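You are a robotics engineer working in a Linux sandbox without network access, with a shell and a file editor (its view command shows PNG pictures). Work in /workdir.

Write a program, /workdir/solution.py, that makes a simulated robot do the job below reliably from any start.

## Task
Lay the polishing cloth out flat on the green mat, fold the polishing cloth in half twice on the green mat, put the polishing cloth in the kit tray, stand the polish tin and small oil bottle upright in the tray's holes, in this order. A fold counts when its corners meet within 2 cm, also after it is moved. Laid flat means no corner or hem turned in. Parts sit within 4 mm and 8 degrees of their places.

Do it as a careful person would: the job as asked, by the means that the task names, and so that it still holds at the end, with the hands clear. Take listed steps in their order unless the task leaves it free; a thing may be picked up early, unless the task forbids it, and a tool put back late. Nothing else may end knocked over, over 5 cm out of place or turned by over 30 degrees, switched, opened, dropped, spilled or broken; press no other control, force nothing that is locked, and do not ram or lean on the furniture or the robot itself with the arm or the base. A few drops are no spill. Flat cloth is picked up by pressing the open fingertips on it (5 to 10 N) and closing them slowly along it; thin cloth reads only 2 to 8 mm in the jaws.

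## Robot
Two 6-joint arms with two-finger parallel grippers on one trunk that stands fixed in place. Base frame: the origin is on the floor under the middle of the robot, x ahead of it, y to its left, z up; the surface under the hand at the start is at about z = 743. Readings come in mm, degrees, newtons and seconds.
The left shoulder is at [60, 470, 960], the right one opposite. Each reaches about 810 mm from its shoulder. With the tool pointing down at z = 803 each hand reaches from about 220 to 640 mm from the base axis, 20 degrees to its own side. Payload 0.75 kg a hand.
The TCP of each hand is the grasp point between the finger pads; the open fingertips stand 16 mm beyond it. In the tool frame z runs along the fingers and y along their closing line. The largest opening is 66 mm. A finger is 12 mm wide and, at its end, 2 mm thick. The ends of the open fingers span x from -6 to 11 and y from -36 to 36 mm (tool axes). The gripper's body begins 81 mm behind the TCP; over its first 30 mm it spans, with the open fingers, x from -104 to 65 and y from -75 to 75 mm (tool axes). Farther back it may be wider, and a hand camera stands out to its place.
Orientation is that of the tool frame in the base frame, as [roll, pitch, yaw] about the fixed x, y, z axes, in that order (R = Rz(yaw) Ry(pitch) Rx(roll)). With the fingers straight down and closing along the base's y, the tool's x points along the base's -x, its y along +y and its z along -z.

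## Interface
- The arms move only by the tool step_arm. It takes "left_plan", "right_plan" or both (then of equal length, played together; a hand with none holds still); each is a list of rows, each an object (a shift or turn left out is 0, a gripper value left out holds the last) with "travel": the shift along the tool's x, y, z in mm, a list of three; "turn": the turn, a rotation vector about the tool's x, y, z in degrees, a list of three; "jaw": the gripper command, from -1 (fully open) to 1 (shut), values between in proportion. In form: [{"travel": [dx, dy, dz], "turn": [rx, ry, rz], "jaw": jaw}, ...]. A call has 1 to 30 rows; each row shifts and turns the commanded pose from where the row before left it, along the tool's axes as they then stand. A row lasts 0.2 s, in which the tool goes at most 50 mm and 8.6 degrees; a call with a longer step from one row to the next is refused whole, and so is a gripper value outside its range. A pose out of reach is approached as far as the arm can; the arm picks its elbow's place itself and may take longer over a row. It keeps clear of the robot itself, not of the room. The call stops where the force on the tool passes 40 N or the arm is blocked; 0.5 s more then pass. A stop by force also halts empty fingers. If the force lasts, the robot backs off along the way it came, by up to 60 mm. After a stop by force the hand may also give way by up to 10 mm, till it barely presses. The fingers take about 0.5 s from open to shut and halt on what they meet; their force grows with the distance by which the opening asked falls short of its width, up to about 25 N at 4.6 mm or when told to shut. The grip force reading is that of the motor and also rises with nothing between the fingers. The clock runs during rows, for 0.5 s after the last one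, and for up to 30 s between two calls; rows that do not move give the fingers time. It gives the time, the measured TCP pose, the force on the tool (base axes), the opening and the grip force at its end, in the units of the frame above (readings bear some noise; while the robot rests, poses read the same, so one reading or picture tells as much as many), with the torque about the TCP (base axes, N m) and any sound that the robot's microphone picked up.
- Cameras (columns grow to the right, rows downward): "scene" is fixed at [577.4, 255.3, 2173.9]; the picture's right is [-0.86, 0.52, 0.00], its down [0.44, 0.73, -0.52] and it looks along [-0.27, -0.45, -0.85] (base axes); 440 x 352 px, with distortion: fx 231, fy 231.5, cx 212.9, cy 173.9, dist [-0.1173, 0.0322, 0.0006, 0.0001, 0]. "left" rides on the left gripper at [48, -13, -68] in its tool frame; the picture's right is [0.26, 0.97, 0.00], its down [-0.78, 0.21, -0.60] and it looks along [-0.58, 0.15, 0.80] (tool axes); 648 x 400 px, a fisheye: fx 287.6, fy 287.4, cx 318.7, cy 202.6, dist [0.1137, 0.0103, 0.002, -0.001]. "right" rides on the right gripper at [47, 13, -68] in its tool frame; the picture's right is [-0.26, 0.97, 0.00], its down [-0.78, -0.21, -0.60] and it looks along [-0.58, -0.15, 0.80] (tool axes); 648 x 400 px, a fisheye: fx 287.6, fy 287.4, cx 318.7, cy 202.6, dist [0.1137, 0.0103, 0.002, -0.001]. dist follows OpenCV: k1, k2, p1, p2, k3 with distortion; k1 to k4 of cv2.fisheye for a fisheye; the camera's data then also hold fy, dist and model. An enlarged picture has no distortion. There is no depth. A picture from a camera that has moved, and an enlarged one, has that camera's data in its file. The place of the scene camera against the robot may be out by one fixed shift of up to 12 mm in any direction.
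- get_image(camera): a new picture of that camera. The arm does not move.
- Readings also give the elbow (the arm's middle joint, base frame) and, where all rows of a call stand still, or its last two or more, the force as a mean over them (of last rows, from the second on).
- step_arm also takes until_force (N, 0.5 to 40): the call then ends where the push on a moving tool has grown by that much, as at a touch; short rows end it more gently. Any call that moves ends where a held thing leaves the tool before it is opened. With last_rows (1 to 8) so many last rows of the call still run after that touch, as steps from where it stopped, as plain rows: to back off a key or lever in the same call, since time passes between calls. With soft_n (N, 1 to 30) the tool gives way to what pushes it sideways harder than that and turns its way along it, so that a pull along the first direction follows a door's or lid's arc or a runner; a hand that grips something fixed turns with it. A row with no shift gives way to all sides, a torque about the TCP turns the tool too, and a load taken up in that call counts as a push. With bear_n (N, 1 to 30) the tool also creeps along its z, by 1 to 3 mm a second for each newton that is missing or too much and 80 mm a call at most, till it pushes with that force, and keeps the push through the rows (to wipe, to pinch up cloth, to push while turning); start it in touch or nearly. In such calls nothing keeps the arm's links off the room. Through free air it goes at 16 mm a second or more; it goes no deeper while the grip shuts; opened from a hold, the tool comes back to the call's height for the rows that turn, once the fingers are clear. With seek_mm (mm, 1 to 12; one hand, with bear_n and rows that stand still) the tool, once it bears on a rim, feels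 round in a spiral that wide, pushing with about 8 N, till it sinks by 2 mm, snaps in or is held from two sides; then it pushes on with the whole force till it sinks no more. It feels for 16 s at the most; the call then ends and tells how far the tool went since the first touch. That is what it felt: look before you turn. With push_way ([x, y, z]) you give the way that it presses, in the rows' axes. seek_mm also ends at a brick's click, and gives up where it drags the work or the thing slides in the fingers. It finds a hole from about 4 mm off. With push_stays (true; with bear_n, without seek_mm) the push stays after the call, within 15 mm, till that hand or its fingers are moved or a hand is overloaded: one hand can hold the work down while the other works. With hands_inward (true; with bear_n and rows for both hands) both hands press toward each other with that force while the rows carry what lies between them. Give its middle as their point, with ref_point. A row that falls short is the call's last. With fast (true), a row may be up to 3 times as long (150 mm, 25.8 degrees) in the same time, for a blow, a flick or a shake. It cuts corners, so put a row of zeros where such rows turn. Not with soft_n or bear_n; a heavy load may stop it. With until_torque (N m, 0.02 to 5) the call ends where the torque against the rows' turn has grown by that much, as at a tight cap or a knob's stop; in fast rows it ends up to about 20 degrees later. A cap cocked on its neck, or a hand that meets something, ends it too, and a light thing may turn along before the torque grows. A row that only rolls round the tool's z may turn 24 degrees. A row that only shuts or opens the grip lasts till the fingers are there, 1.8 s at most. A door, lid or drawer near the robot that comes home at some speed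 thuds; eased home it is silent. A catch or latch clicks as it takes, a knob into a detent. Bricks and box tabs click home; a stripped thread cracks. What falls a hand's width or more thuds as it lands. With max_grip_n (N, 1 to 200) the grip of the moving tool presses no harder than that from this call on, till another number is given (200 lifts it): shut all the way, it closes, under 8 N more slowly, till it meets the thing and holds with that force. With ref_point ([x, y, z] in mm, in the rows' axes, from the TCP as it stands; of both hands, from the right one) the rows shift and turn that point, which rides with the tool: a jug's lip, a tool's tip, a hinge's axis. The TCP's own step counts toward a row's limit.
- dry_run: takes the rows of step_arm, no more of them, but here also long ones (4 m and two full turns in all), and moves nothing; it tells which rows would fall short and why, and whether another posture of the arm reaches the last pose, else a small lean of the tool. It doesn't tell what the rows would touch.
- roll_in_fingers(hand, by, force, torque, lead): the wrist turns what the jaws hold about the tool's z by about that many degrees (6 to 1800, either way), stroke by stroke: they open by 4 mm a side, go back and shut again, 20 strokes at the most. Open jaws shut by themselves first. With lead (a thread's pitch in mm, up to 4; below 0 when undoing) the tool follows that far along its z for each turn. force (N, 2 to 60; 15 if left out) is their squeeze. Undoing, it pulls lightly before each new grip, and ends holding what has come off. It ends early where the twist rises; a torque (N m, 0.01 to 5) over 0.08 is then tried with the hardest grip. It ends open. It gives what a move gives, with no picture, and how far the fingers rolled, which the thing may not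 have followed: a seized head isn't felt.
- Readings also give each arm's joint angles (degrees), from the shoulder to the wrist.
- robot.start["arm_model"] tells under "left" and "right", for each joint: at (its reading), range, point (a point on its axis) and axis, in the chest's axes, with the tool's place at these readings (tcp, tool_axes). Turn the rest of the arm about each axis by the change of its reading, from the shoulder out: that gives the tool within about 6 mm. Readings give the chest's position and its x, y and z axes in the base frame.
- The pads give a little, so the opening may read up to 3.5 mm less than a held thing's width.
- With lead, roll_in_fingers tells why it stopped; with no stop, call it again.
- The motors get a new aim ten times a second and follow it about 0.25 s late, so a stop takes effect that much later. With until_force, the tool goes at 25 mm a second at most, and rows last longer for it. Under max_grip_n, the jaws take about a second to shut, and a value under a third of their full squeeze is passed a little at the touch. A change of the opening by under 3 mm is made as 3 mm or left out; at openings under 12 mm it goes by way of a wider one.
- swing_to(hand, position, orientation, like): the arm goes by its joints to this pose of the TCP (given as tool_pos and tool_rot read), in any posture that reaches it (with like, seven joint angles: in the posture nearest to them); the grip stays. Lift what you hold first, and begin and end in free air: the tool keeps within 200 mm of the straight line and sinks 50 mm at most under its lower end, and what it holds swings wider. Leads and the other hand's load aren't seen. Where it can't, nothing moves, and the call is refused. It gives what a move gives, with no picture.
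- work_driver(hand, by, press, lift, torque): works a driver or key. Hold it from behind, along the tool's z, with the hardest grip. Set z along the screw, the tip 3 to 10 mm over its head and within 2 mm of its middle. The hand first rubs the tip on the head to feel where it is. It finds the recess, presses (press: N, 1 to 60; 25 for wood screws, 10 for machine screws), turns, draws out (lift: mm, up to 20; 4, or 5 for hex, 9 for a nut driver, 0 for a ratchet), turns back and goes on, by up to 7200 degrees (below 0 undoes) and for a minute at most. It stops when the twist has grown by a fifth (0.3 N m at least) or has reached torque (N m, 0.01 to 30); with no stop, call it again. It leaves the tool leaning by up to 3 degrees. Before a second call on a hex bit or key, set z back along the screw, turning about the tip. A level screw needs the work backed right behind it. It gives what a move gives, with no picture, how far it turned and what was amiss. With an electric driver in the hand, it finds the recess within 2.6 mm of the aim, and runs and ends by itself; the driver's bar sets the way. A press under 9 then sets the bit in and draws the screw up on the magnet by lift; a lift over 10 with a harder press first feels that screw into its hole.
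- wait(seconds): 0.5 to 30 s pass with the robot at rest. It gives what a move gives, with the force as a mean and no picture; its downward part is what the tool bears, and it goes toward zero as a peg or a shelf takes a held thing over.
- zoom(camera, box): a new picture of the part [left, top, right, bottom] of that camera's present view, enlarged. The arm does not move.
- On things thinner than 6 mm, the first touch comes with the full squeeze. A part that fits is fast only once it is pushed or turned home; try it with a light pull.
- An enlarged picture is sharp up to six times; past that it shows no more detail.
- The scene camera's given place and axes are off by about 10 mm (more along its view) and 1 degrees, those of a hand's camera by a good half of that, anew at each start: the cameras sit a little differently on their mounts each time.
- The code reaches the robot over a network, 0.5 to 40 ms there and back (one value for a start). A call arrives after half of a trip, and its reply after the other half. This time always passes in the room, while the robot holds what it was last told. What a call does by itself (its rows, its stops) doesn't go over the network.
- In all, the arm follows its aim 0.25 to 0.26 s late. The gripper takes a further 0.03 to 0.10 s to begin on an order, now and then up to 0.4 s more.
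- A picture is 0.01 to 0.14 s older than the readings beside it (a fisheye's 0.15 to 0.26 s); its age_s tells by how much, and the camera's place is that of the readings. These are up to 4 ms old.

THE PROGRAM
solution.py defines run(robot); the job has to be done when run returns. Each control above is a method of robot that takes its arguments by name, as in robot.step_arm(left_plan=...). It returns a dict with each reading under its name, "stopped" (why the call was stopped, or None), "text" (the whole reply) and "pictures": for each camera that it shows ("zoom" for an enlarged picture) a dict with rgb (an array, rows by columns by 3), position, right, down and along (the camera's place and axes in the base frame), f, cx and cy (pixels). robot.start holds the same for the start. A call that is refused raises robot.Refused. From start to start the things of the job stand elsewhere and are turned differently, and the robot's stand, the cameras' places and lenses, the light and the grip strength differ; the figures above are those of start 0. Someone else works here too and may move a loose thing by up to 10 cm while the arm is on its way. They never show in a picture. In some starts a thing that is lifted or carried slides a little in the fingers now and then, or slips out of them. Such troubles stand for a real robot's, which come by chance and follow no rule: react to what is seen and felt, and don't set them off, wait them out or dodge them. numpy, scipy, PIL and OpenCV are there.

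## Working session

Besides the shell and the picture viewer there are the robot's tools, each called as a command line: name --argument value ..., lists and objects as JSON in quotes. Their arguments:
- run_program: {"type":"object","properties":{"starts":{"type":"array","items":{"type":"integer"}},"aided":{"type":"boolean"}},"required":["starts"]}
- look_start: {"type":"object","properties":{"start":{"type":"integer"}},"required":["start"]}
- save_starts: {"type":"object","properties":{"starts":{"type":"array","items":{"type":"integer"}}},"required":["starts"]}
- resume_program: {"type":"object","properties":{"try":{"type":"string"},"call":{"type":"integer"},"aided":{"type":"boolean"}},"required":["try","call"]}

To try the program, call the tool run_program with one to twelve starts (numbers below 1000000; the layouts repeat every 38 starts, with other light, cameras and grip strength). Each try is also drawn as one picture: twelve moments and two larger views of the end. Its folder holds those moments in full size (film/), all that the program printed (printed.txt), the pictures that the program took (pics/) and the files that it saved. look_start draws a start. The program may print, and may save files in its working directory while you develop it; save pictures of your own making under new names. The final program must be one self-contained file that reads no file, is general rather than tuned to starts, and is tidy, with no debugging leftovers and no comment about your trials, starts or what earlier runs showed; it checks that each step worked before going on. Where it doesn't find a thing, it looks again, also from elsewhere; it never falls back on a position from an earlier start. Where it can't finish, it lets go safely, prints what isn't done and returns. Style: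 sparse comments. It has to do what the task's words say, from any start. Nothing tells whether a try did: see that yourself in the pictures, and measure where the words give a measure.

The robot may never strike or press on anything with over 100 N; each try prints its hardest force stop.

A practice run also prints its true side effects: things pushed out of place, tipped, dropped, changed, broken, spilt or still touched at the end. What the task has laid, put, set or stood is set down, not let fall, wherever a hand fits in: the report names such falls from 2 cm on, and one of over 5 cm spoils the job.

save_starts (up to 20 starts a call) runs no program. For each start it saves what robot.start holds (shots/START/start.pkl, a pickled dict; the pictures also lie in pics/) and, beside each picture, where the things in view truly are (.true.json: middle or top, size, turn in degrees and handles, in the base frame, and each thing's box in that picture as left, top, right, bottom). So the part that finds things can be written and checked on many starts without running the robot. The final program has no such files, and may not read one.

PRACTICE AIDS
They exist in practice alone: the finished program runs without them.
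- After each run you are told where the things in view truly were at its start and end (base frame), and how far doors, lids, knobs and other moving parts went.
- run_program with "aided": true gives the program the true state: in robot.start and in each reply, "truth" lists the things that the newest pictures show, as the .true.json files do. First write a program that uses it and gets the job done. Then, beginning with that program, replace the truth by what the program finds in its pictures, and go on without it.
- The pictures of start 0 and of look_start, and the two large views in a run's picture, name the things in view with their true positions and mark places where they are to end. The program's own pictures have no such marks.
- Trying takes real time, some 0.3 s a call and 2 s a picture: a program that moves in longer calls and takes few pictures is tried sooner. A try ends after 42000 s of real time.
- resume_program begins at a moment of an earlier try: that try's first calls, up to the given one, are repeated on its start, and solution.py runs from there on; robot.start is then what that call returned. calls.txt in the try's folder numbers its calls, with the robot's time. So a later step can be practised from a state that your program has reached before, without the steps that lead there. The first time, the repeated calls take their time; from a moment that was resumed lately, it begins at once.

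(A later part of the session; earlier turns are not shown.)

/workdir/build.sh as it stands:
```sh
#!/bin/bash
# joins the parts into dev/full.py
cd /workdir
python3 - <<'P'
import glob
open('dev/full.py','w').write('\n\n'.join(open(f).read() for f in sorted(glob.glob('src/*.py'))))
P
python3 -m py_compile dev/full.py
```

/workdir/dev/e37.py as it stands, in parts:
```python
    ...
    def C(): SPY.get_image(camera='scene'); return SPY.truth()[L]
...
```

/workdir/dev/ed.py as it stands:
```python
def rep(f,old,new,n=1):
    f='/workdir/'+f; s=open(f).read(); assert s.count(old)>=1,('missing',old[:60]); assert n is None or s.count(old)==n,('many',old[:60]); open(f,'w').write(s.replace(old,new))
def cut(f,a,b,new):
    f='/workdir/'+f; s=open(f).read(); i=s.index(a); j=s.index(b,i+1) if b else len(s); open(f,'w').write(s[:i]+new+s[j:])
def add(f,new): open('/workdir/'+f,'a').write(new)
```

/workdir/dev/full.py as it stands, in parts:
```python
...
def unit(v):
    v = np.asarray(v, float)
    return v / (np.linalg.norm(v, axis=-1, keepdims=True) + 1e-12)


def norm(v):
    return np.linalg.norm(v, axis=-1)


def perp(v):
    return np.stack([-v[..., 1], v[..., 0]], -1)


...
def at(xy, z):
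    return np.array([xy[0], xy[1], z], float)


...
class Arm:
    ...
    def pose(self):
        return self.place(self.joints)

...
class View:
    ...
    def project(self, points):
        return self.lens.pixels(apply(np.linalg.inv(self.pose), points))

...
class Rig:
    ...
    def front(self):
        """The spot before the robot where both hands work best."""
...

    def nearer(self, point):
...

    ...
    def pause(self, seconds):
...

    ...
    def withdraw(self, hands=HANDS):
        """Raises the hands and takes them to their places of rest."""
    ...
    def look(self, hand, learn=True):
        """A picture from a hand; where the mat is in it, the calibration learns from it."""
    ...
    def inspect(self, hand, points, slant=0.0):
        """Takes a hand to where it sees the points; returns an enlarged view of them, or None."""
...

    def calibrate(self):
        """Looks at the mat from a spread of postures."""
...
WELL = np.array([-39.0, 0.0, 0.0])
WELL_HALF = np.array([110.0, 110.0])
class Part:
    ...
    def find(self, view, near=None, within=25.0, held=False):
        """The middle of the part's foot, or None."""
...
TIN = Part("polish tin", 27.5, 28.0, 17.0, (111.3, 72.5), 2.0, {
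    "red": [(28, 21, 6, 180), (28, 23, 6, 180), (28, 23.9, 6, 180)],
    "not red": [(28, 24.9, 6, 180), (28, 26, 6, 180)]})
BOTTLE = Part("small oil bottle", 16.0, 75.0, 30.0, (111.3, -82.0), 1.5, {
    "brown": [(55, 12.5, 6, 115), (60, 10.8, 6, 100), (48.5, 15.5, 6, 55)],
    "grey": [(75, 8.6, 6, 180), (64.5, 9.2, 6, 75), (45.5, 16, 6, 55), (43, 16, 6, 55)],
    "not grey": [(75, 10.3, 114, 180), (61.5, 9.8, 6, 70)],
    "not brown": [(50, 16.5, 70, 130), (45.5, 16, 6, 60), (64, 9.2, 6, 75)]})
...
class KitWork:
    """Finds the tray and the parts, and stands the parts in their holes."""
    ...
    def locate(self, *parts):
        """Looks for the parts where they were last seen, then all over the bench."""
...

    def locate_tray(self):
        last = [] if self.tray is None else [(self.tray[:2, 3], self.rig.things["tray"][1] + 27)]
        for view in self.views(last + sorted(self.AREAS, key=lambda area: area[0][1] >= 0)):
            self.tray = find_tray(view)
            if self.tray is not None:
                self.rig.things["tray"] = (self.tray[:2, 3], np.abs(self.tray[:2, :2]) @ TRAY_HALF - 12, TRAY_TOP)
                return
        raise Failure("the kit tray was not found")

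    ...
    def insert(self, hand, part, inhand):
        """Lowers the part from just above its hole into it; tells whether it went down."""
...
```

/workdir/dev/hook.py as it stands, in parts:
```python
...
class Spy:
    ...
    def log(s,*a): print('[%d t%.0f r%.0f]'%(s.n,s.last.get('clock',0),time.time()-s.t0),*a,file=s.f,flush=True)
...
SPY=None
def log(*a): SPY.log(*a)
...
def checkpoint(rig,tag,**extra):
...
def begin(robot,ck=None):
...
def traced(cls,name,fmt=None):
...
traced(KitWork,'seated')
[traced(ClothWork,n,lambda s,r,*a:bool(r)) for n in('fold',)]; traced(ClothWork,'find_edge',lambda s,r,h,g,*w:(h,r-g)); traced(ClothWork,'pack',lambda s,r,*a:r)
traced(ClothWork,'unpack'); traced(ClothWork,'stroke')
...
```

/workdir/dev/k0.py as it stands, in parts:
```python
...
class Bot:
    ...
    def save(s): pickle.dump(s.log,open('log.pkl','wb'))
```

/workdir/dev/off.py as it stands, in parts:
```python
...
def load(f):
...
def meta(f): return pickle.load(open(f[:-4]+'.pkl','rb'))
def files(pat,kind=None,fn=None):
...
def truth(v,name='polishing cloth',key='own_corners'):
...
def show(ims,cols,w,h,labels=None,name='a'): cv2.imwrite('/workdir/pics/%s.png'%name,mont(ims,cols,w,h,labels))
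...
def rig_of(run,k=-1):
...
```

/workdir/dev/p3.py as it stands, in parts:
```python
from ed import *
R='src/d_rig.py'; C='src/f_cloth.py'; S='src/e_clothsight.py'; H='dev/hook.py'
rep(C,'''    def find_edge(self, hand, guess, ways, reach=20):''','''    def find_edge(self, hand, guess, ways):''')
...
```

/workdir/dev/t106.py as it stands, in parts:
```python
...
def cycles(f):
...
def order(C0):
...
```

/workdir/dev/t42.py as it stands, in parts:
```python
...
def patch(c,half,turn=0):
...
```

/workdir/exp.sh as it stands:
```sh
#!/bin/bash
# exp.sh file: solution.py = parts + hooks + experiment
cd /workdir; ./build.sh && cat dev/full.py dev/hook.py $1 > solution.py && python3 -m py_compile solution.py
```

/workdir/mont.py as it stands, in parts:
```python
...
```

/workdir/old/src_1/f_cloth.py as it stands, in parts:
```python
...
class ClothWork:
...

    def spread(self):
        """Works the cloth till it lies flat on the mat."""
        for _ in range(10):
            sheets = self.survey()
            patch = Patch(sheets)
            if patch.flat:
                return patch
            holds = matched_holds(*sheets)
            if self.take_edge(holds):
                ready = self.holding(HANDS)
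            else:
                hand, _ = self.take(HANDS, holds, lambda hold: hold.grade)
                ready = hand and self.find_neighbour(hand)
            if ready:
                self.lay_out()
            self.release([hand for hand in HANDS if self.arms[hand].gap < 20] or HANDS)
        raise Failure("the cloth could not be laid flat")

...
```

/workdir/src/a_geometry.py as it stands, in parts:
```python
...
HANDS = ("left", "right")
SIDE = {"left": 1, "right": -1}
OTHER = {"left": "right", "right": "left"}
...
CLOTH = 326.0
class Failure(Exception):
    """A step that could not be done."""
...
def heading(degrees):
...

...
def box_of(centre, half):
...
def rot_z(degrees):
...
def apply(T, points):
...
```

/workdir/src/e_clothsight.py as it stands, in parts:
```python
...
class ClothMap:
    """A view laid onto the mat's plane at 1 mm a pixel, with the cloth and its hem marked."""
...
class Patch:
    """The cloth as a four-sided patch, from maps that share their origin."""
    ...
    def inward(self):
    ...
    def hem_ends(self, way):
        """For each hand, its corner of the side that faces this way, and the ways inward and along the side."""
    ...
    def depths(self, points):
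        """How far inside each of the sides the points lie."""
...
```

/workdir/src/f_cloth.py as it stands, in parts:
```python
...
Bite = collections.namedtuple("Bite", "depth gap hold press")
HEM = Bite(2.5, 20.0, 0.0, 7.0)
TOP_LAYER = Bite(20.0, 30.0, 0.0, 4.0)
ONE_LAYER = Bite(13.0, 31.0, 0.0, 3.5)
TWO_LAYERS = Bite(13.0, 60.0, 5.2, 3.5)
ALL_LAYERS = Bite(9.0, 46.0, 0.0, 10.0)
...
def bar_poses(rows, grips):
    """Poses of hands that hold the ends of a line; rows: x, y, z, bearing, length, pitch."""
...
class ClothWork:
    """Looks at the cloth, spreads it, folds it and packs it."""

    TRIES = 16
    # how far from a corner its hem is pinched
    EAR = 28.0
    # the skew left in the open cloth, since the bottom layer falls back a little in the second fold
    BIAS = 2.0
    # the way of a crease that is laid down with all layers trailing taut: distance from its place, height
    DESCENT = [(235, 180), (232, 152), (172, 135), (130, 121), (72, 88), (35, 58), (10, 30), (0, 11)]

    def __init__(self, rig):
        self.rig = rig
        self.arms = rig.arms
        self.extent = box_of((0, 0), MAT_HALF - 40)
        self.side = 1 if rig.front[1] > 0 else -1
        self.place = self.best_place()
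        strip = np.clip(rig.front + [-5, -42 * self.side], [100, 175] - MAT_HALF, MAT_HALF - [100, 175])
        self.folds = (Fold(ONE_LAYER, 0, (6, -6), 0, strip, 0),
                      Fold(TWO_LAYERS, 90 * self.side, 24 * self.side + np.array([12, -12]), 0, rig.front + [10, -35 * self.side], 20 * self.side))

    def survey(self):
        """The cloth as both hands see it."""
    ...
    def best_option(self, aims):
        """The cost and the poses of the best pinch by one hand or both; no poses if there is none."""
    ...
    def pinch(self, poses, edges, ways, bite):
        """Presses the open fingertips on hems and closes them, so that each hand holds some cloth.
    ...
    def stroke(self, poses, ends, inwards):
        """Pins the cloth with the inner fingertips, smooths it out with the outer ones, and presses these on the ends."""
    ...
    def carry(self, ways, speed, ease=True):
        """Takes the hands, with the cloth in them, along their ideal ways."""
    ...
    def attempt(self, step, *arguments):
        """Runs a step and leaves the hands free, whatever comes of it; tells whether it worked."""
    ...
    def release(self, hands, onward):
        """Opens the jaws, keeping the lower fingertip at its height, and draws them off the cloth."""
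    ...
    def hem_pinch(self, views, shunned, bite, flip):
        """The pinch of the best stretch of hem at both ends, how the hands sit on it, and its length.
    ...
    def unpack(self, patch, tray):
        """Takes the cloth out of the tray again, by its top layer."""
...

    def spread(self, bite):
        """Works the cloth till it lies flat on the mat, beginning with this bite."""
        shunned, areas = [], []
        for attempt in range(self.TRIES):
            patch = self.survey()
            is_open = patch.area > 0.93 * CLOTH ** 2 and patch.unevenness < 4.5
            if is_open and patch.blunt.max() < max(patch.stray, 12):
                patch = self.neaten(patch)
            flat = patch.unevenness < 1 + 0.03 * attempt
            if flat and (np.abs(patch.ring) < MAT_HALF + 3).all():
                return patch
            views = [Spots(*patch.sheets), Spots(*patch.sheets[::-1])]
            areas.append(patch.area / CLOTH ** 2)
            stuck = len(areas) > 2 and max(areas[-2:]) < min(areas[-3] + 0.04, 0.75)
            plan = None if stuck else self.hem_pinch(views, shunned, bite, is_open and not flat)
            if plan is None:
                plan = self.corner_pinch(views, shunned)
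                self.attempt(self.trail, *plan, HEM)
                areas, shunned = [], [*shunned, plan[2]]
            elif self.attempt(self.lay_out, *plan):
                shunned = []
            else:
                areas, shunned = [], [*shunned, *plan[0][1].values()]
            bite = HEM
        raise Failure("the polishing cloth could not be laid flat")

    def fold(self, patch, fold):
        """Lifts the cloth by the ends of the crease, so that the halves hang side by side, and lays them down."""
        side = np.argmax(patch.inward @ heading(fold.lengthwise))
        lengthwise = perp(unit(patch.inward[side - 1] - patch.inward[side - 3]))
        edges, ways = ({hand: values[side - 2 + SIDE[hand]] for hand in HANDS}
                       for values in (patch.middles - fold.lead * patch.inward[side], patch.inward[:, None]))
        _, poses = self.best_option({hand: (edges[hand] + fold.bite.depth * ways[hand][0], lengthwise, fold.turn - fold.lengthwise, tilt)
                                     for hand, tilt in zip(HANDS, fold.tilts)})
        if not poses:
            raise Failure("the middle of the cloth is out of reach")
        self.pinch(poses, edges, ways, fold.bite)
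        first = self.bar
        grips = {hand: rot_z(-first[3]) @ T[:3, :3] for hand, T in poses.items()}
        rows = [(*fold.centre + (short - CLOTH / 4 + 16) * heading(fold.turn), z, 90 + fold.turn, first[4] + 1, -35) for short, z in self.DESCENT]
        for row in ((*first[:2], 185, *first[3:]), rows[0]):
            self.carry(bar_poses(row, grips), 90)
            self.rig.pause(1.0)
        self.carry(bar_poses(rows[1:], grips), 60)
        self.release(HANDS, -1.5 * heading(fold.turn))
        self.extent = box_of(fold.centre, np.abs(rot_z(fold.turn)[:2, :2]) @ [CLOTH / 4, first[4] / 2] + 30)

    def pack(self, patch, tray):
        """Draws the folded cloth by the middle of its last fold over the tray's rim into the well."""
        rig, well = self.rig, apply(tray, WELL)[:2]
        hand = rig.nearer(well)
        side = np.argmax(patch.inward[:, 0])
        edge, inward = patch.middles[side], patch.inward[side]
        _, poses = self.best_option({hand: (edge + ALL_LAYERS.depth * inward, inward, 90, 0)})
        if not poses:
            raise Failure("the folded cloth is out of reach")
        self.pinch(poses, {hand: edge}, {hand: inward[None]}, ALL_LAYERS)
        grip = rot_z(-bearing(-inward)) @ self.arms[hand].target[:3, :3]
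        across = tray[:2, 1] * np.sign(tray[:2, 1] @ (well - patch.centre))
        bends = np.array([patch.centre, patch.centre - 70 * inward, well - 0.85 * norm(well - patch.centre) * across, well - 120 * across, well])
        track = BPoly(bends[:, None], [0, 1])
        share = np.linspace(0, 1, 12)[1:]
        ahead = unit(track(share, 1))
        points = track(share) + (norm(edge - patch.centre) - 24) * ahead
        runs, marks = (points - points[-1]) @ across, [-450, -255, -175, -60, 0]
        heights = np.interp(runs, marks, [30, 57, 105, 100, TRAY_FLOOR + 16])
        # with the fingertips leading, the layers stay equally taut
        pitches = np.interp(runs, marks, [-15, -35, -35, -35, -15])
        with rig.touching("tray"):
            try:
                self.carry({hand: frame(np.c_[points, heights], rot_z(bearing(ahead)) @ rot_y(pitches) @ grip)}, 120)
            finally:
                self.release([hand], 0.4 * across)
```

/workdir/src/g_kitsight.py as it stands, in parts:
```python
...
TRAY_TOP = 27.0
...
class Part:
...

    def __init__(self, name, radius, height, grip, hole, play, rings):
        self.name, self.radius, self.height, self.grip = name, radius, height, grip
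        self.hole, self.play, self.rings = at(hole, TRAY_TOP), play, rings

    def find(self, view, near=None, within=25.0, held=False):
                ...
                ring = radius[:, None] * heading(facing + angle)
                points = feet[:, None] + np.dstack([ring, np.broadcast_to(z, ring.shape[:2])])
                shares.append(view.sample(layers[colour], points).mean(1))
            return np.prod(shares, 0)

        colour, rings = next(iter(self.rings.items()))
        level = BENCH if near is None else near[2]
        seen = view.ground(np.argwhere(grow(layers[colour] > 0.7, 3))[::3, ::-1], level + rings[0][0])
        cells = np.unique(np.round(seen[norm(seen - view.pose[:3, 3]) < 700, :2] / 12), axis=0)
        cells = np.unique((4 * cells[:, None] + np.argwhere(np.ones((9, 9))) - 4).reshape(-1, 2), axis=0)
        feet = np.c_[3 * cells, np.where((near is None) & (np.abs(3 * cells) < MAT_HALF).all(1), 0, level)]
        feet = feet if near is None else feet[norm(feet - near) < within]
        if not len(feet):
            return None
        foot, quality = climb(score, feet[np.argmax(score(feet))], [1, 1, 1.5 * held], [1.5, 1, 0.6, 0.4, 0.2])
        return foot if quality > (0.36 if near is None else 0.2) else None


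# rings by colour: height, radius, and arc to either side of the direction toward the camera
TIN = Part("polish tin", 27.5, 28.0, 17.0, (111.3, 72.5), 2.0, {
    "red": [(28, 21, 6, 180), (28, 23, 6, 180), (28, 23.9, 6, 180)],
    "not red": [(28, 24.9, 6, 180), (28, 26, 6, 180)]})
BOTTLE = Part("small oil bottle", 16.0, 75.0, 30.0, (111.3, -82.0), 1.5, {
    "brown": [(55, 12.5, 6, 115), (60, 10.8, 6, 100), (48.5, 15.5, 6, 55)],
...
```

```bash
cd /workdir/dev; python - <<'E'
import re,glob,collections
for part in ('small oil','polish tin'):
  c=collections.Counter()
  for f in glob.glob('/workdir/runs/*/log.txt'):
    if int(f.split('/')[-2][:3])<84: continue
    for l in open(f):
        m=re.search(r"find \('%s[a-z ]*', None, ([\d.]+)"%part,l)
        if m: 
            c[float(m[1])]+=1
            if float(m[1])>.2: print(f.split('/')[-2],l[:90])
  print(sorted(c.items()))
E
python - <<'E'
import sys; sys.path.insert(0,'/workdir/dev')
from off import *
ims=[];lab=[]
for f in [f for r in('095_start4','116_*') for f in files(r,'zoom','locate')]:
    v=load(f); t=truth(v,BOTTLE.name,'centre')
    if t is None: continue
    u=v.project(t); k=int(norm(v.project(t+[0,0,60])-v.project(t+[0,60,0])))
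    if (u<0).any() or (u>v.lens.size).any(): continue
    ims.append(cv2.getRectSubPix(v.rgb[...,::-1].copy(),(2*k,2*k),tuple(u.astype(float)))); lab.append(v.name+' %d'%k)
show(ims[:24],8,200,200,lab)
E
```

```text
095_start37 [42 t52 r47] find ('small oil bottle', None, 0.33, (array([ 86. , 288. ,  -3.5]), array(0)
106_start37 [33 t42 r39] find ('small oil bottle', None, 0.21, (array([ 86. , 288. ,  -3.5]), array(0)
106_start37 [42 t52 r49] find ('small oil bottle', None, 0.33, (array([ 86. , 288. ,  -3.5]), array(0)
109_start7 [33 t43 r34] find ('small oil bottle', None, 0.35, (array([111. , 315. ,  -3.5]), array(0)
109_start7 [42 t55 r43] find ('small oil bottle', None, 0.26, (array([111. , 315. ,  -3.5]), array(0)
086_start4 [33 t42 r39] find ('small oil bottle', None, 0.34, (array([-200. ,  320. ,   -3.5]), array
116_start21 [33 t42 r32] find ('small oil bottle', None, 0.32, (array([ 34. , 300. ,  -3.5]), array(0)
116_start21 [42 t52 r40] find ('small oil bottle', None, 0.35, (array([ 34. , 300. ,  -3.5]), array(0)
106_start32 [33 t42 r38] find ('small oil bottle', None, 0.35, (array([ 43. , 295. ,  -3.5]), array(0)
106_start32 [42 t52 r50] find ('small oil bottle', None, 0.33, (array([ 43. , 295. ,  -3.5]), array(0)
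116_start5 [33 t42 r32] find ('small oil bottle', None, 0.35, (array([ 35. , 295. ,  -3.5]), array(0)
116_start5 [42 t52 r40] find ('small oil bottle', None, 0.35, (array([ 35. , 295. ,  -3.5]), array(0)
114_start18 [33 t41 r35] find ('small oil bottle', None, 0.28, (array([ 16. , 277. ,  -3.5]), array(0)
114_start18 [42 t52 r44] find ('small oil bottle', None, 0.35, (array([ 16. , 277. ,  -3.5]), array(0)
107_start37 [42 t53 r40] find ('small oil bottle', None, 0.29, (array([ 86. , 288. ,  -3.5]), array(0)
086_start17 [841 t1292 r3367] find ('small oil bottle', None, 0.22, (array([-34. , -81. ,  -0.5]), arr
109_start6 [33 t42 r32] find ('small oil bottle', None, 0.35, (array([-53. , 328. ,  -3.5]), array(0)
116_start13 [33 t42 r32] find ('small oil bottle', None, 0.35, (array([ 77. , 311. ,  -3.5]), array(0)
116_start13 [42 t53 r40] find ('small oil bottle', None, 0.3, (array([ 77. , 311. ,  -3.5]), array(0))
086_start37 [33 t42 r41] find ('small oil bottle', None, 0.21, (array([ 86. , 288. ,  -3.5]), array(0)
086_start37 [42 t53 r51] find ('small oil bottle', None, 0.32, (array([ 86. , 288. ,  -3.5]), array(0)
106_start5 [33 t42 r38] find ('small oil bottle', None, 0.33, (array([ 35. , 295. ,  -3.5]), array(0)
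106_start5 [42 t52 r49] find ('small oil bottle', None, 0.35, (array([ 35. , 295. ,  -3.5]), array(0)
114_start13 [33 t42 r36] find ('small oil bottle', None, 0.34, (array([ 77. , 311. ,  -3.5]), array(0)
114_start13 [42 t53 r45] find ('small oil bottle', None, 0.3, (array([ 77. , 311. ,  -3.5]), array(0))
095_start18 [33 t41 r36] find ('small oil bottle', None, 0.27, (array([ 16. , 277. ,  -3.5]), array(0)
095_start18 [42 t51 r46] find ('small oil bottle', None, 0.35, (array([ 16. , 277. ,  -3.5]), array(0)
114_start32 [33 t42 r35] find ('small oil bottle', None, 0.35, (array([ 43. , 295. ,  -3.5]), array(0)
114_start32 [42 t53 r45] find ('small oil bottle', None, 0.34, (array([ 43. , 295. ,  -3.5]), array(0)
116_start2 [33 t40 r31] find ('small oil bottle', None, 0.3, (array([-44. , 308. ,  -3.5]), array(0))
114_start14 [33 t44 r37] find ('small oil bottle', None, 0.33, (array([169. , 301. ,  -3.5]), array(0)
114_start14 [42 t55 r47] find ('small oil bottle', None, 0.23, (array([169. , 301. ,  -3.5]), array(0)
095_start13 [33 t42 r39] find ('small oil bottle', None, 0.34, (array([ 77. , 311. ,  -3.5]), array(0)
095_start13 [42 t53 r49] find ('small oil bottle', None, 0.28, (array([ 77. , 311. ,  -3.5]), array(0)
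109_start2 [33 t40 r32] find ('small oil bottle', None, 0.29, (array([-44. , 308. ,  -3.5]), array(0)
086_start18 [33 t41 r42] find ('small oil bottle', None, 0.27, (array([ 16. , 277. ,  -3.5]), array(0)
086_start18 [42 t52 r52] find ('small oil bottle', None, 0.34, (array([ 16. , 277. ,  -3.5]), array(0)
095_start11 [33 t41 r38] find ('small oil bottle', None, 0.36, (array([ 41. , 296. ,  -3.5]), array(0)
116_start8 [33 t42 r31] find ('small oil bottle', None, 0.33, (array([-61. , 310. ,  -3.5]), array(0)
107_start5 [33 t42 r34] find ('small oil bottle', None, 0.3, (array([ 35. , 295. ,  -3.5]), array(0))
107_start5 [42 t52 r42] find ('small oil bottle', None, 0.35, (array([ 35. , 295. ,  -3.5]), array(0)
114_start8 [33 t42 r36] find ('small oil bottle', None, 0.34, (array([-61. , 310. ,  -3.5]), array(0)
106_start13 [33 t42 r40] find ('small oil bottle', None, 0.34, (array([ 77. , 311. ,  -3.5]), array(0)
106_start13 [42 t52 r50] find ('small oil bottle', None, 0.28, (array([ 77. , 311. ,  -3.5]), array(0)
109_start1 [33 t44 r35] find ('small oil bottle', None, 0.31, (array([202. , 305. ,  -3.5]), array(0)
109_start1 [47 t61 r50] find ('small oil bottle', None, 0.21, (array([202. , 305. ,  -3.5]), array(0)
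107_start22 [33 t43 r34] find ('small oil bottle', None, 0.35, (array([ 62. , 311. ,  -3.5]), array(0)
107_start22 [42 t53 r43] find ('small oil bottle', None, 0.33, (array([ 62. , 311. ,  -3.5]), array(0)
114_start5 [33 t42 r35] find ('small oil bottle', None, 0.34, (array([ 35. , 295. ,  -3.5]), array(0)
114_start5 [42 t52 r44] find ('small oil bottle', None, 0.34, (array([ 35. , 295. ,  -3.5]), array(0)
095_start32 [33 t42 r37] find ('small oil bottle', None, 0.35, (array([ 43. , 295. ,  -3.5]), array(0)
095_start32 [42 t52 r47] find ('small oil bottle', None, 0.33, (array([ 43. , 295. ,  -3.5]), array(0)
086_start32 [33 t42 r42] find ('small oil bottle', None, 0.34, (array([ 43. , 295. ,  -3.5]), array(0)
086_start32 [42 t53 r52] find ('small oil bottle', None, 0.33, (array([ 43. , 295. ,  -3.5]), array(0)
086_start13 [33 t42 r42] find ('small oil bottle', None, 0.35, (array([ 77. , 311. ,  -3.5]), array(0)
086_start13 [42 t53 r53] find ('small oil bottle', None, 0.3, (array([ 77. , 311. ,  -3.5]), array(0))
086_start26 [864 t1326 r3383] find ('small oil bottle', None, 0.28, (array([ -33. , -129. ,   -0.5]), 
109_start21 [33 t42 r34] find ('small oil bottle', None, 0.32, (array([ 34. , 300. ,  -3.5]), array(0)
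116_start11 [33 t42 r32] find ('small oil bottle', None, 0.35, (array([ 41. , 296. ,  -3.5]), array(0)
095_start4 [33 t42 r37] find ('small oil bottle', None, 0.34, (array([-200. ,  320. ,   -3.5]), array
095_start4 [47 t57 r52] find ('small oil bottle', None, 0.35, (array([-200. ,  320. ,   -3.5]), array
095_start4 [64 t76 r69] find ('small oil bottle', None, 0.24, (array([-200. ,  320. ,   -3.5]), array
107_start13 [33 t42 r34] find ('small oil bottle', None, 0.34, (array([ 77. , 311. ,  -3.5]), array(0)
107_start13 [42 t53 r42] find ('small oil bottle', None, 0.29, (array([ 77. , 311. ,  -3.5]), array(0)
086_start22 [33 t43 r40] find ('small oil bottle', None, 0.36, (array([ 62. , 311. ,  -3.5]), array(0)
086_start22 [42 t53 r50] find ('small oil bottle', None, 0.33, (array([ 62. , 311. ,  -3.5]), array(0)
086_start22 [47 t62 r56] find ('small oil bottle', None, 0.21, (array([ 62. , 311. ,  -3.5]), array(0)
106_start22 [33 t42 r38] find ('small oil bottle', None, 0.35, (array([ 62. , 311. ,  -3.5]), array(0)
106_start22 [42 t53 r49] find ('small oil bottle', None, 0.31, (array([ 62. , 311. ,  -3.5]), array(0)
106_start22 [47 t61 r55] find ('small oil bottle', None, 0.21, (array([ 62. , 311. ,  -3.5]), array(0)
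[(0.06, 2), (0.07, 36), (0.08, 2), (0.09, 1), (0.1, 2), (0.12, 1), (0.13, 2), (0.14, 1), (0.15, 1), (0.18, 1), (0.2, 3), (0.21, 5), (0.22, 1), (0.23, 1), (0.24, 1), (0.26, 1), (0.27, 2), (0.28, 4), (0.29, 3), (0.3, 5), (0.31, 2), (0.32, 3), (0.33, 10), (0.34, 12), (0.35, 18), (0.36, 2)]
086_start26 [797 t1235 r3318] find ('polish tin', None, 0.23, (array([ -31., -132.,    0.]), array(0))
086_start26 [805 t1244 r3325] find ('polish tin', None, 0.3, (array([-122.,  -95.,    0.]), array(0)))
[(0.01, 1), (0.05, 1), (0.08, 1), (0.09, 1), (0.1, 1), (0.12, 1), (0.13, 1), (0.14, 1), (0.23, 1), (0.3, 1)]
```

View /workdir/pics/a.png

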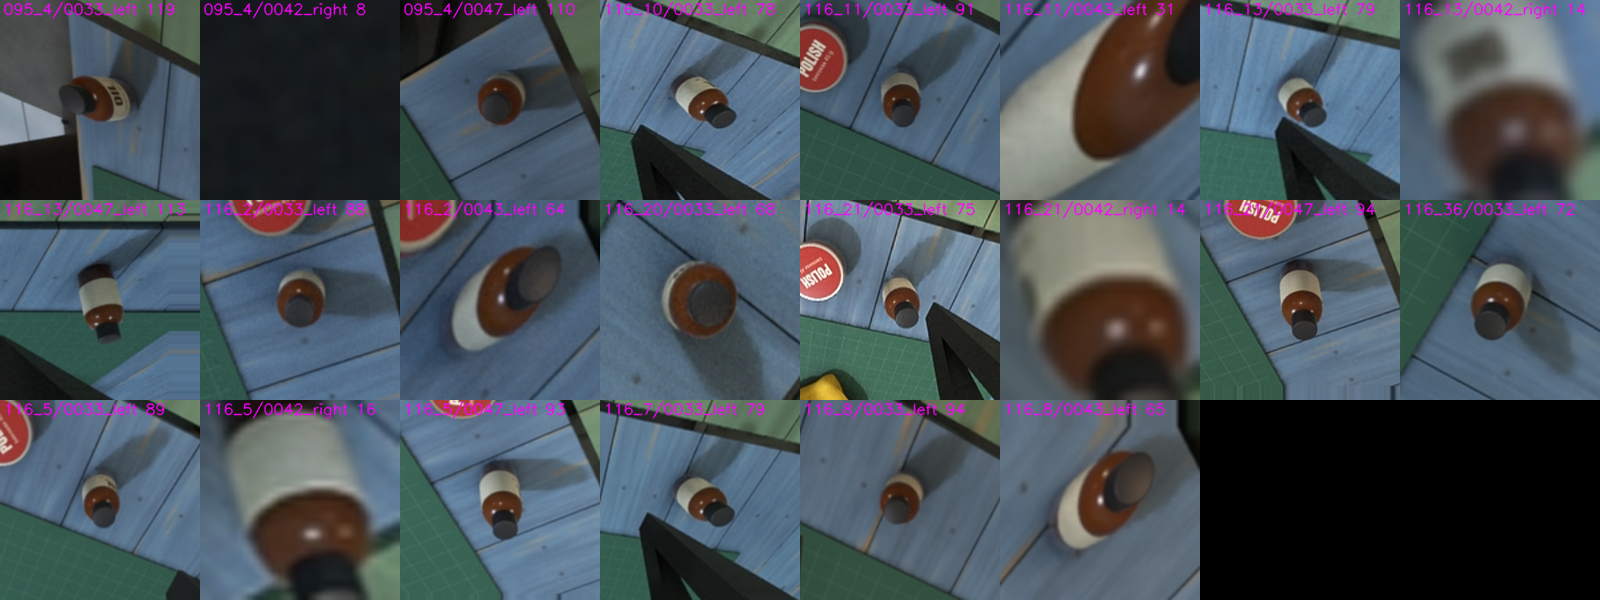

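```bash
cd /workdir/dev; cat > t125.py <<'E'
from off import *
import full
Q=[]; _c=full.climb
def cl(*a): r=_c(*a); Q.append(r); return r
full.climb=cl; R={p:[] for p in (TIN,BOTTLE)}
for f in [f for r in('095_start4','116_*','086_*','114_*','109_*') for f in files(r,'zoom') if {'locate','locate_tray'}&set(meta(f)['stack'])]:
    v=load(f)
    for p in R:
        t=truth(v,p.name,'centre'); Q.clear(); p.find(v)
        if Q: R[p].append((round(float(Q[0][1]),2),99 if t is None else int(norm((Q[0][0]-t)[:2])),int(norm(Q[0][0]-v.pose[:3,3])),v.name,Q[0][0].round().tolist()))
for p in R:
    print(p.name,'wrong',[r for r in sorted(R[p])[::-1] if r[1]>12][:9]); print('right',[r[0] for r in sorted(R[p]) if r[1]<=12])
E
time python t125.py
```

```text
polish tin wrong [(0.54, 14, 512, '086_13/0949_right', [84.0, -304.0, -3.0]), (0.39, 864, 676, '095_4/0064_right', [350.0, -461.0, -3.0]), (0.38, 13, 385, '109_7/0047_left', [-138.0, 324.0, -3.0]), (0.37, 894, 689, '116_21/0056_right', [356.0, -494.0, -3.0]), (0.37, 892, 688, '109_21/0050_right', [353.0, -493.0, -3.0]), (0.32, 20, 263, '086_22/0047_left', [-73.0, 343.0, -3.0]), (0.3, 996, 608, '109_7/0056_right', [426.0, -508.0, -3.0]), (0.3, 988, 599, '116_7/0042_right', [416.0, -505.0, -3.0]), (0.27, 937, 697, '086_13/0842_right', [401.0, -494.0, -3.0])]
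right [0.24, 0.29, 0.3, 0.39, 0.4, 0.4, 0.43, 0.44, 0.44, 0.44, 0.44, 0.48, 0.49, 0.49, 0.51, 0.52, 0.53, 0.53, 0.54, 0.54, 0.55, 0.55, 0.57, 0.57, 0.58, 0.59, 0.59, 0.59, 0.6, 0.6, 0.62, 0.63, 0.63, 0.64, 0.69, 0.7, 0.7, 0.7, 0.72, 0.72, 0.72, 0.73, 0.73, 0.74, 0.74, 0.74, 0.75, 0.75, 0.75, 0.76, 0.77, 0.77, 0.77, 0.77, 0.77, 0.77, 0.77, 0.78, 0.78, 0.78, 0.78, 0.78, 0.78, 0.78, 0.79, 0.79, 0.79, 0.79, 0.8, 0.8, 0.8, 0.8, 0.8, 0.8, 0.8, 0.8, 0.8, 0.81, 0.81, 0.81, 0.81, 0.81, 0.81, 0.82, 0.82, 0.82, 0.82, 0.82, 0.82, 0.82, 0.82, 0.82, 0.85, 0.85, 0.87]
small oil bottle wrong [(0.28, 655, 622, '086_13/0949_right', [307.0, -494.0, -3.0]), (0.25, 836, 623, '086_13/0895_right', [308.0, -492.0, -3.0]), (0.25, 835, 623, '086_13/0842_right', [307.0, -492.0, -3.0]), (0.24, 960, 680, '095_4/0064_right', [348.0, -470.0, -3.0]), (0.24, 844, 535, '114_13/0056_right', [332.0, -494.0, -3.0]), (0.24, 841, 531, '116_13/0056_right', [328.0, -492.0, -3.0]), (0.24, 834, 624, '086_13/0227_right', [309.0, -490.0, -3.0]), (0.24, 834, 518, '116_7/0042_right', [329.0, -490.0, -3.0]), (0.24, 830, 650, '116_21/0056_right', [307.0, -484.0, -3.0])]
right [0.12, 0.18, 0.2, 0.21, 0.21, 0.21, 0.23, 0.24, 0.26, 0.27, 0.28, 0.29, 0.3, 0.3, 0.3, 0.3, 0.31, 0.32, 0.32, 0.32, 0.33, 0.33, 0.33, 0.33, 0.34, 0.34, 0.34, 0.34, 0.34, 0.34, 0.34, 0.34, 0.34, 0.35, 0.35, 0.35, 0.35, 0.35, 0.35, 0.35, 0.35, 0.35, 0.35, 0.35, 0.36, 0.36, 0.37, 0.37, 0.37, 0.37, 0.38, 0.39, 0.39, 0.4, 0.4, 0.4, 0.41, 0.41, 0.42, 0.42, 0.42, 0.42, 0.43, 0.44, 0.44, 0.44, 0.44, 0.45, 0.46, 0.46, 0.46, 0.48, 0.49, 0.49, 0.49, 0.49, 0.49, 0.49, 0.5, 0.5, 0.51, 0.51, 0.51, 0.51, 0.51, 0.51, 0.52, 0.52, 0.52, 0.52, 0.54, 0.54, 0.54, 0.56, 0.57, 0.61, 0.62, 0.64]
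real	0m52.397s
user	0m49.663s
sys	0m2.037s
```

```bash
cd /workdir/dev; python - <<'E'
from ed import *
rep('src/g_kitsight.py','''hole, play, rings):''','''hole, play, match, rings):''')
rep('src/g_kitsight.py','''self.hole, self.play, self.rings = at(hole, TRAY_TOP), play, rings''','''self.hole, self.play, self.match, self.rings = at(hole, TRAY_TOP), play, match, rings''')
rep('src/g_kitsight.py','''(0.36 if near''','''(self.match if near''')
rep('src/g_kitsight.py',''') < 700, :2]''',''') < 560, :2]''')
rep('src/g_kitsight.py','''72.5), 2.0, {''','''72.5), 2.0, 0.41, {''')
rep('src/g_kitsight.py','''-82.0), 1.5, {''','''-82.0), 1.5, 0.28, {''')
E
../build.sh; cat > t126.py <<'E'
from t106 import *
X=[]
for f in sorted(sum([glob.glob('/workdir/runs/%s*/log.txt'%p) for p in sys.argv[1].split(',')],[])):
    run=f.split('/')[-2]
    for c in cycles(f):
        if 'strip' not in c or c['var'][:1]!='A': continue
        C0=c['flat']; A,B=order(C0); k=norm(C0[A[0]]-C0[B[1]])-norm(C0[A[1]]-C0[B[0]]); C=c['strip']; u=unit((C[B[0]]-C[B[1]])[:2]); d=C[A]-C[B]
        if norm(d[:,:2]).max()>25: continue
        P=pickle.load(open('/workdir/runs/%s/ck_%d.pkl'%(run,c['n']),'rb'))[4]['P']; ring=P.ring; D=P.depths(ring); near=np.argmin(D,1)
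        def pt(side,a,b):
            s=(ring-P.corners[side])@unit(P.corners[(side+1)%4]-P.corners[side]); L=P.sides[side]; a,b=[x%L for x in(a,b)]; return ring[(near==side)&(s>a)&(s<b)].mean(0)
        # sides: 0 right (near->far), 1 far, 2 left (far->near), 3 near
        bar=unit(P.middles[2]-P.middles[0]); fs=[]
        for a,b in((8,30),(20,60)):
            fs+=[(pt(0,-b,-a)+pt(2,a,b)-pt(0,a,b)-pt(2,-b,-a))@bar/2]
        tl=(C0[A].mean(0)-C0[B].mean(0))[:2]@bar; xs=(C0[A[0]]+C0[B[0]]-C0[A[1]]-C0[B[1]])[:2]@-perp(bar)/2
        H=c['hang'][0]; X.append([(d[:,:2]@u).mean(),(H[A,1]-H[B,1]).mean(),P.skew,k,*fs,tl,xs,1 if rig_of(run).front[1]>0 else -1])
X=np.array(X); np.save('/tmp/X.npy',X); N='t hang skew true loc1 loc2 truelat xs m'.split(); print(len(X),X.std(0),X.mean(0))
for j in range(1,9):
    A=np.c_[X[:,j],np.ones(len(X))]; w=np.linalg.lstsq(A,X[:,0],rcond=None)[0]; print(N[j],w,'res %.1f'%(X[:,0]-A@w).std())
for js in([2,4],[2,4,8],[6,7],[6,7,8]):
    A=np.c_[X[:,js],np.ones(len(X))]; w=np.linalg.lstsq(A,X[:,0],rcond=None)[0]; print(js,w,'res %.1f'%(X[:,0]-A@w).std())
E
python t126.py 109,114,116
```

```text
49 [4.89 6.38 3.95 5.98 2.37 2.03 3.49 1.98 1.  ] [-0.58 -0.58 -0.51 -1.05 -0.49 -0.36 -0.52 -0.22 -0.02]
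hang [ 0.7  -0.17] res 2.0
skew [ 0.18 -0.49] res 4.8
true [ 0.54 -0.  ] res 3.6
loc1 [ 0.51 -0.33] res 4.7
loc2 [ 0.04 -0.56] res 4.9
truelat [ 0.87 -0.13] res 3.8
xs [ 0.84 -0.39] res 4.6
m [ 0.31 -0.57] res 4.9
[2, 4] [-1.61  3.09  0.12] res 4.4
[2, 4, 8] [-1.52  2.98  0.28  0.12] res 4.4
[6, 7] [ 0.82  0.64 -0.01] res 3.6
[6, 7, 8] [0.83 0.62 0.43 0.  ] res 3.6
```

```bash
cd /workdir/dev; cp ../src/f_cloth.py f_cloth_116.py; python - <<'E'
from ed import *
f='src/f_cloth.py'
rep(f,'TWO_LAYERS = Bite(13.0, 60.0, 5.2, 3.5)','TWO_LAYERS = Bite(17.0, 55.0, 6.0, 6.0)')
rep(f,'BIAS = 2.0','BIAS = 4.0')
rep(f,'24 * self.side + np.array([12, -12]), 0, rig.front + [10, -35 * self.side], 20 * self.side))','''24 * self.side + np.array([12, -12]), -2,
                           rig.front + [10, -35 * self.side], 20 * self.side))
        self.bite = HEM''')
rep(f,'''    def spread(self, bite):
        """Works the cloth till it lies flat on the mat, beginning with this bite."""''','''    def spread(self):
        """Works the cloth till it lies flat on the mat."""''')
rep(f,'self.hem_pinch(views, shunned, bite, is_open','self.hem_pinch(views, shunned, self.bite, is_open')
rep(f,'''            bite = HEM
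        raise Failure("the polishing cloth could not be laid flat")''','''            self.bite = HEM
        raise Failure("the polishing cloth could not be laid flat")''')
cut(f,'    def fold(self, patch, fold):','    def pack(','''    def take_crease(self, patch, fold):
        """Pinches the cloth at both ends of the crease to be; returns how the hands sit on it."""
        side = np.argmax(patch.inward @ heading(fold.lengthwise))
        lengthwise = perp(unit(patch.inward[side - 1] - patch.inward[side - 3]))
        edges, ways = ({hand: values[side - 2 + SIDE[hand]] for hand in HANDS}
                       for values in (patch.middles - fold.lead * patch.inward[side], patch.inward[:, None]))
        _, poses = self.best_option({hand: (edges[hand] + fold.bite.depth * ways[hand][0], lengthwise, fold.turn - fold.lengthwise, tilt)
                                     for hand, tilt in zip(HANDS, fold.tilts)})
        if not poses:
            raise Failure("the middle of the cloth is out of reach")
        self.pinch(poses, edges, ways, fold.bite)
        return {hand: rot_z(-self.bar[3]) @ T[:3, :3] for hand, T in poses.items()}

    def layer_lengths(self, first, grips):
        """Lifts the second crease a little; tells how far each of the four layers reaches from it, bottom first."""
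        self.carry(bar_poses((*first[:2], 65, *first[3:]), grips), 70)
        hand = HANDS[int(self.side > 0)]
        grip = self.arms[hand].pose[:2, 3]
        sheet, ends = ClothMap(self.rig.look(hand, learn=False), grip), []
        for sense in (-1, 1):
            ways = np.array([sense * heading(first[3] - 90), SIDE[hand] * heading(first[3])])
            ends += list((sheet.tips(grip + 110 * ways[0], ways)[:2] - grip) @ ways[0])[::-sense]
        return np.array(ends)

    def lay_fold(self, first, grips, fold):
        """Lifts the crease till the halves hang side by side, and lays them down; returns the cloth as it then lies."""
        rows = [(*fold.centre + (short - CLOTH / 4 + 16) * heading(fold.turn), z, 90 + fold.turn, first[4] + 1, self.PITCH) for short, z in self.DESCENT]
        for row in ((*first[:2], 185, *first[3:]), rows[0]):
            self.carry(bar_poses(row, grips), 90)
            self.rig.pause(1.0)
        self.carry(bar_poses(rows[1:], grips), 60)
        self.release(HANDS, -1.5 * heading(fold.turn))
        self.extent = box_of(fold.centre, np.abs(rot_z(fold.turn)[:2, :2]) @ [CLOTH / 4, first[4] / 2] + 30)
        self.bite = TOP_LAYER
        return self.survey()

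''')
rep(f,'    TRIES = 16\n','    TRIES = 16\n    PITCH = -35\n    PACK_PITCH = -35\n')
rep(f,'[-15, -35, -35, -35, -15]','[-15, *[self.PACK_PITCH] * 3, -15]')
add(f,'''
    def in_tray(self, tray):
        """The cloth as it lies in the tray, or None."""
        well = apply(tray, WELL)
        hand = self.rig.nearer(well)
        self.rig.withdraw([OTHER[hand]])
        view = self.rig.inspect(hand, box_of(well, WELL_HALF))
        sheet = view and ClothMap(view, well)
        return Patch([sheet]) if sheet and sheet.area > 3000 else None
''')
add('src/e_clothsight.py','''
    def open_corner(self, way, side):
        """Where the four corners of the twice folded cloth lie, and the ways out: from the last crease, and aside."""
        onward = self.inward[np.argmax(self.inward @ way)]
        ways = np.array([onward, -side * perp(onward)])
        return self.corners[np.argmax(self.corners @ ways.sum(0))], ways


def tips_in_space(sheets, corner, ways):
    """The tips of ClothMap.tips with their heights, from two maps."""
    tips = np.array([sheet.tips(corner, ways) for sheet in sheets])
    eyes = np.array([sheet.view.pose[:3, 3] for sheet in sheets])[:, None]
    slopes = (eyes[..., :2] - tips) / eyes[..., 2:]
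    apart, spread = tips[0] - tips[1], slopes[1] - slopes[0]
    heights = np.clip((apart * spread).sum(1) / norm(spread) ** 2, 0, 40)[:, None]
    return np.c_[(tips + heights * slopes).mean(0), heights + ClothMap.LEVEL]
''')
rep('dev/hook.py',"[traced(ClothWork,n,lambda s,r,*a:bool(r)) for n in('fold',)]; ",'')
E
cat > e38.py <<'E'
def mis(strip=False):
    C=SPY.truth(); C=C[:,:2] if strip else C; d=np.sort(norm(C[:,None]-C),1); return d[:,1].max() if strip else d.max()
def note(tag): SPY.get_image(camera='scene'); log('at_'+tag,SPY.truth().tolist())
_r2=ClothWork.release; WATCH=[0]
def r2(s,*a):
    if WATCH[0]: note('down')
    _r2(s,*a)
ClothWork.release=r2
def cycle_(W,K,P,rng):
    rig=W.rig; V=rng.integers(0,2,4); log('variant','A'+''.join(c[v] for c,v in zip(('pP','iI','hH','kK'),V)))
    f=W.folds[0]; W.PITCH=-35; g=W.take_crease(P,f); P=W.lay_fold(W.bar,g,f)
    if V[1] and mis(True)<15:
        note('raw'); corners,ways=P.hem_ends(heading(0)); ends={h:corners[h]+7*ways[h][1] for h in HANDS}; inw={h:unit([1,.6]@ways[h]) for h in HANDS}
        _,poses=W.best_option({h:(ends[h]+36*inw[h],inw[h]) for h in HANDS})
        if poses: W.stroke(poses,ends,inw); P=W.survey()
    checkpoint(rig,'strip',P=P)
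    if mis(True)>15: return
    f=W.folds[1]; f=f._replace(bite=f.bite._replace(hold=[5.7,6.7][V[2]])); W.PITCH=[-35,-48][V[0]]
    g=W.take_crease(P,f); first=W.bar; E=W.layer_lengths(first,g); log('lengths',E.round(1).tolist()); log('at_tent',SPY.truth().tolist())
    WATCH[0]=1
    try: P=W.lay_fold(first,g,f)
    finally: WATCH[0]=0
    checkpoint(rig,'packet',P=P,tray=K.tray)
    if mis()>30: return
    K.locate_tray(); W.PACK_PITCH=[-35,-20][V[3]]; W.attempt(W.pack,P,K.tray)
    P=W.in_tray(K.tray); c,ways=P.open_corner(heading(90),W.side); rig.inspect('right',box_of(c,[30,30]),42); checkpoint(rig,'packed',P=P,tray=K.tray)
    if SPY.n<LAST: W.bite=HEM; W.unpack(P,K.tray)
LAST=900
@guarded
def run(robot):
    global SNAP
    SNAP=False
    rig=begin(robot); rig.calibrate(); K=KitWork(rig); K.locate(TIN,BOTTLE); K.locate_tray(); W=ClothWork(rig); W.TRIES=10
    rng=np.random.default_rng(int(robot.start['left_tool_pos'][0]*10))
    while SPY.n<LAST:
      try:
        P=W.spread(); checkpoint(rig,'flat',P=P); W.attempt(cycle_,W,K,P,rng)
      except Failure as e: log('FAILURE',e); break
    rig.withdraw()
E
cd ..; ./exp.sh dev/e38.py; sed -n 60,85p src/a_geometry.py; df -h /workdir | tail -1
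```

```text
def wrap(degrees):
    return (degrees + 180.0) % 360.0 - 180.0


def at(xy, z):
    return np.array([xy[0], xy[1], z], float)


def ring_of(centre, radius, z=0.0):
    return np.c_[centre[:2] + radius * heading(np.arange(0, 360, 30)), np.full(12, z)]


def box_of(centre, half):
    return np.array([at(centre[:2] + np.multiply(half, k), 0) for k in itertools.product((-1, 0, 1), repeat=2)])


def hull_of(points, margin):
    """Twelve points round the given ones, so far outside them."""
    ways = heading(np.arange(15, 360, 30))
    return np.c_[points[np.argmax(points[:, :2] @ ways.T, 0), :2] + margin * ways, np.zeros(12)]


def turn_about(axis, degrees):
    """Rotation matrices about a coordinate axis, for any shape of angles."""
    a = np.radians(degrees)
/dev/vda        252G   46G   36G  57% /
```

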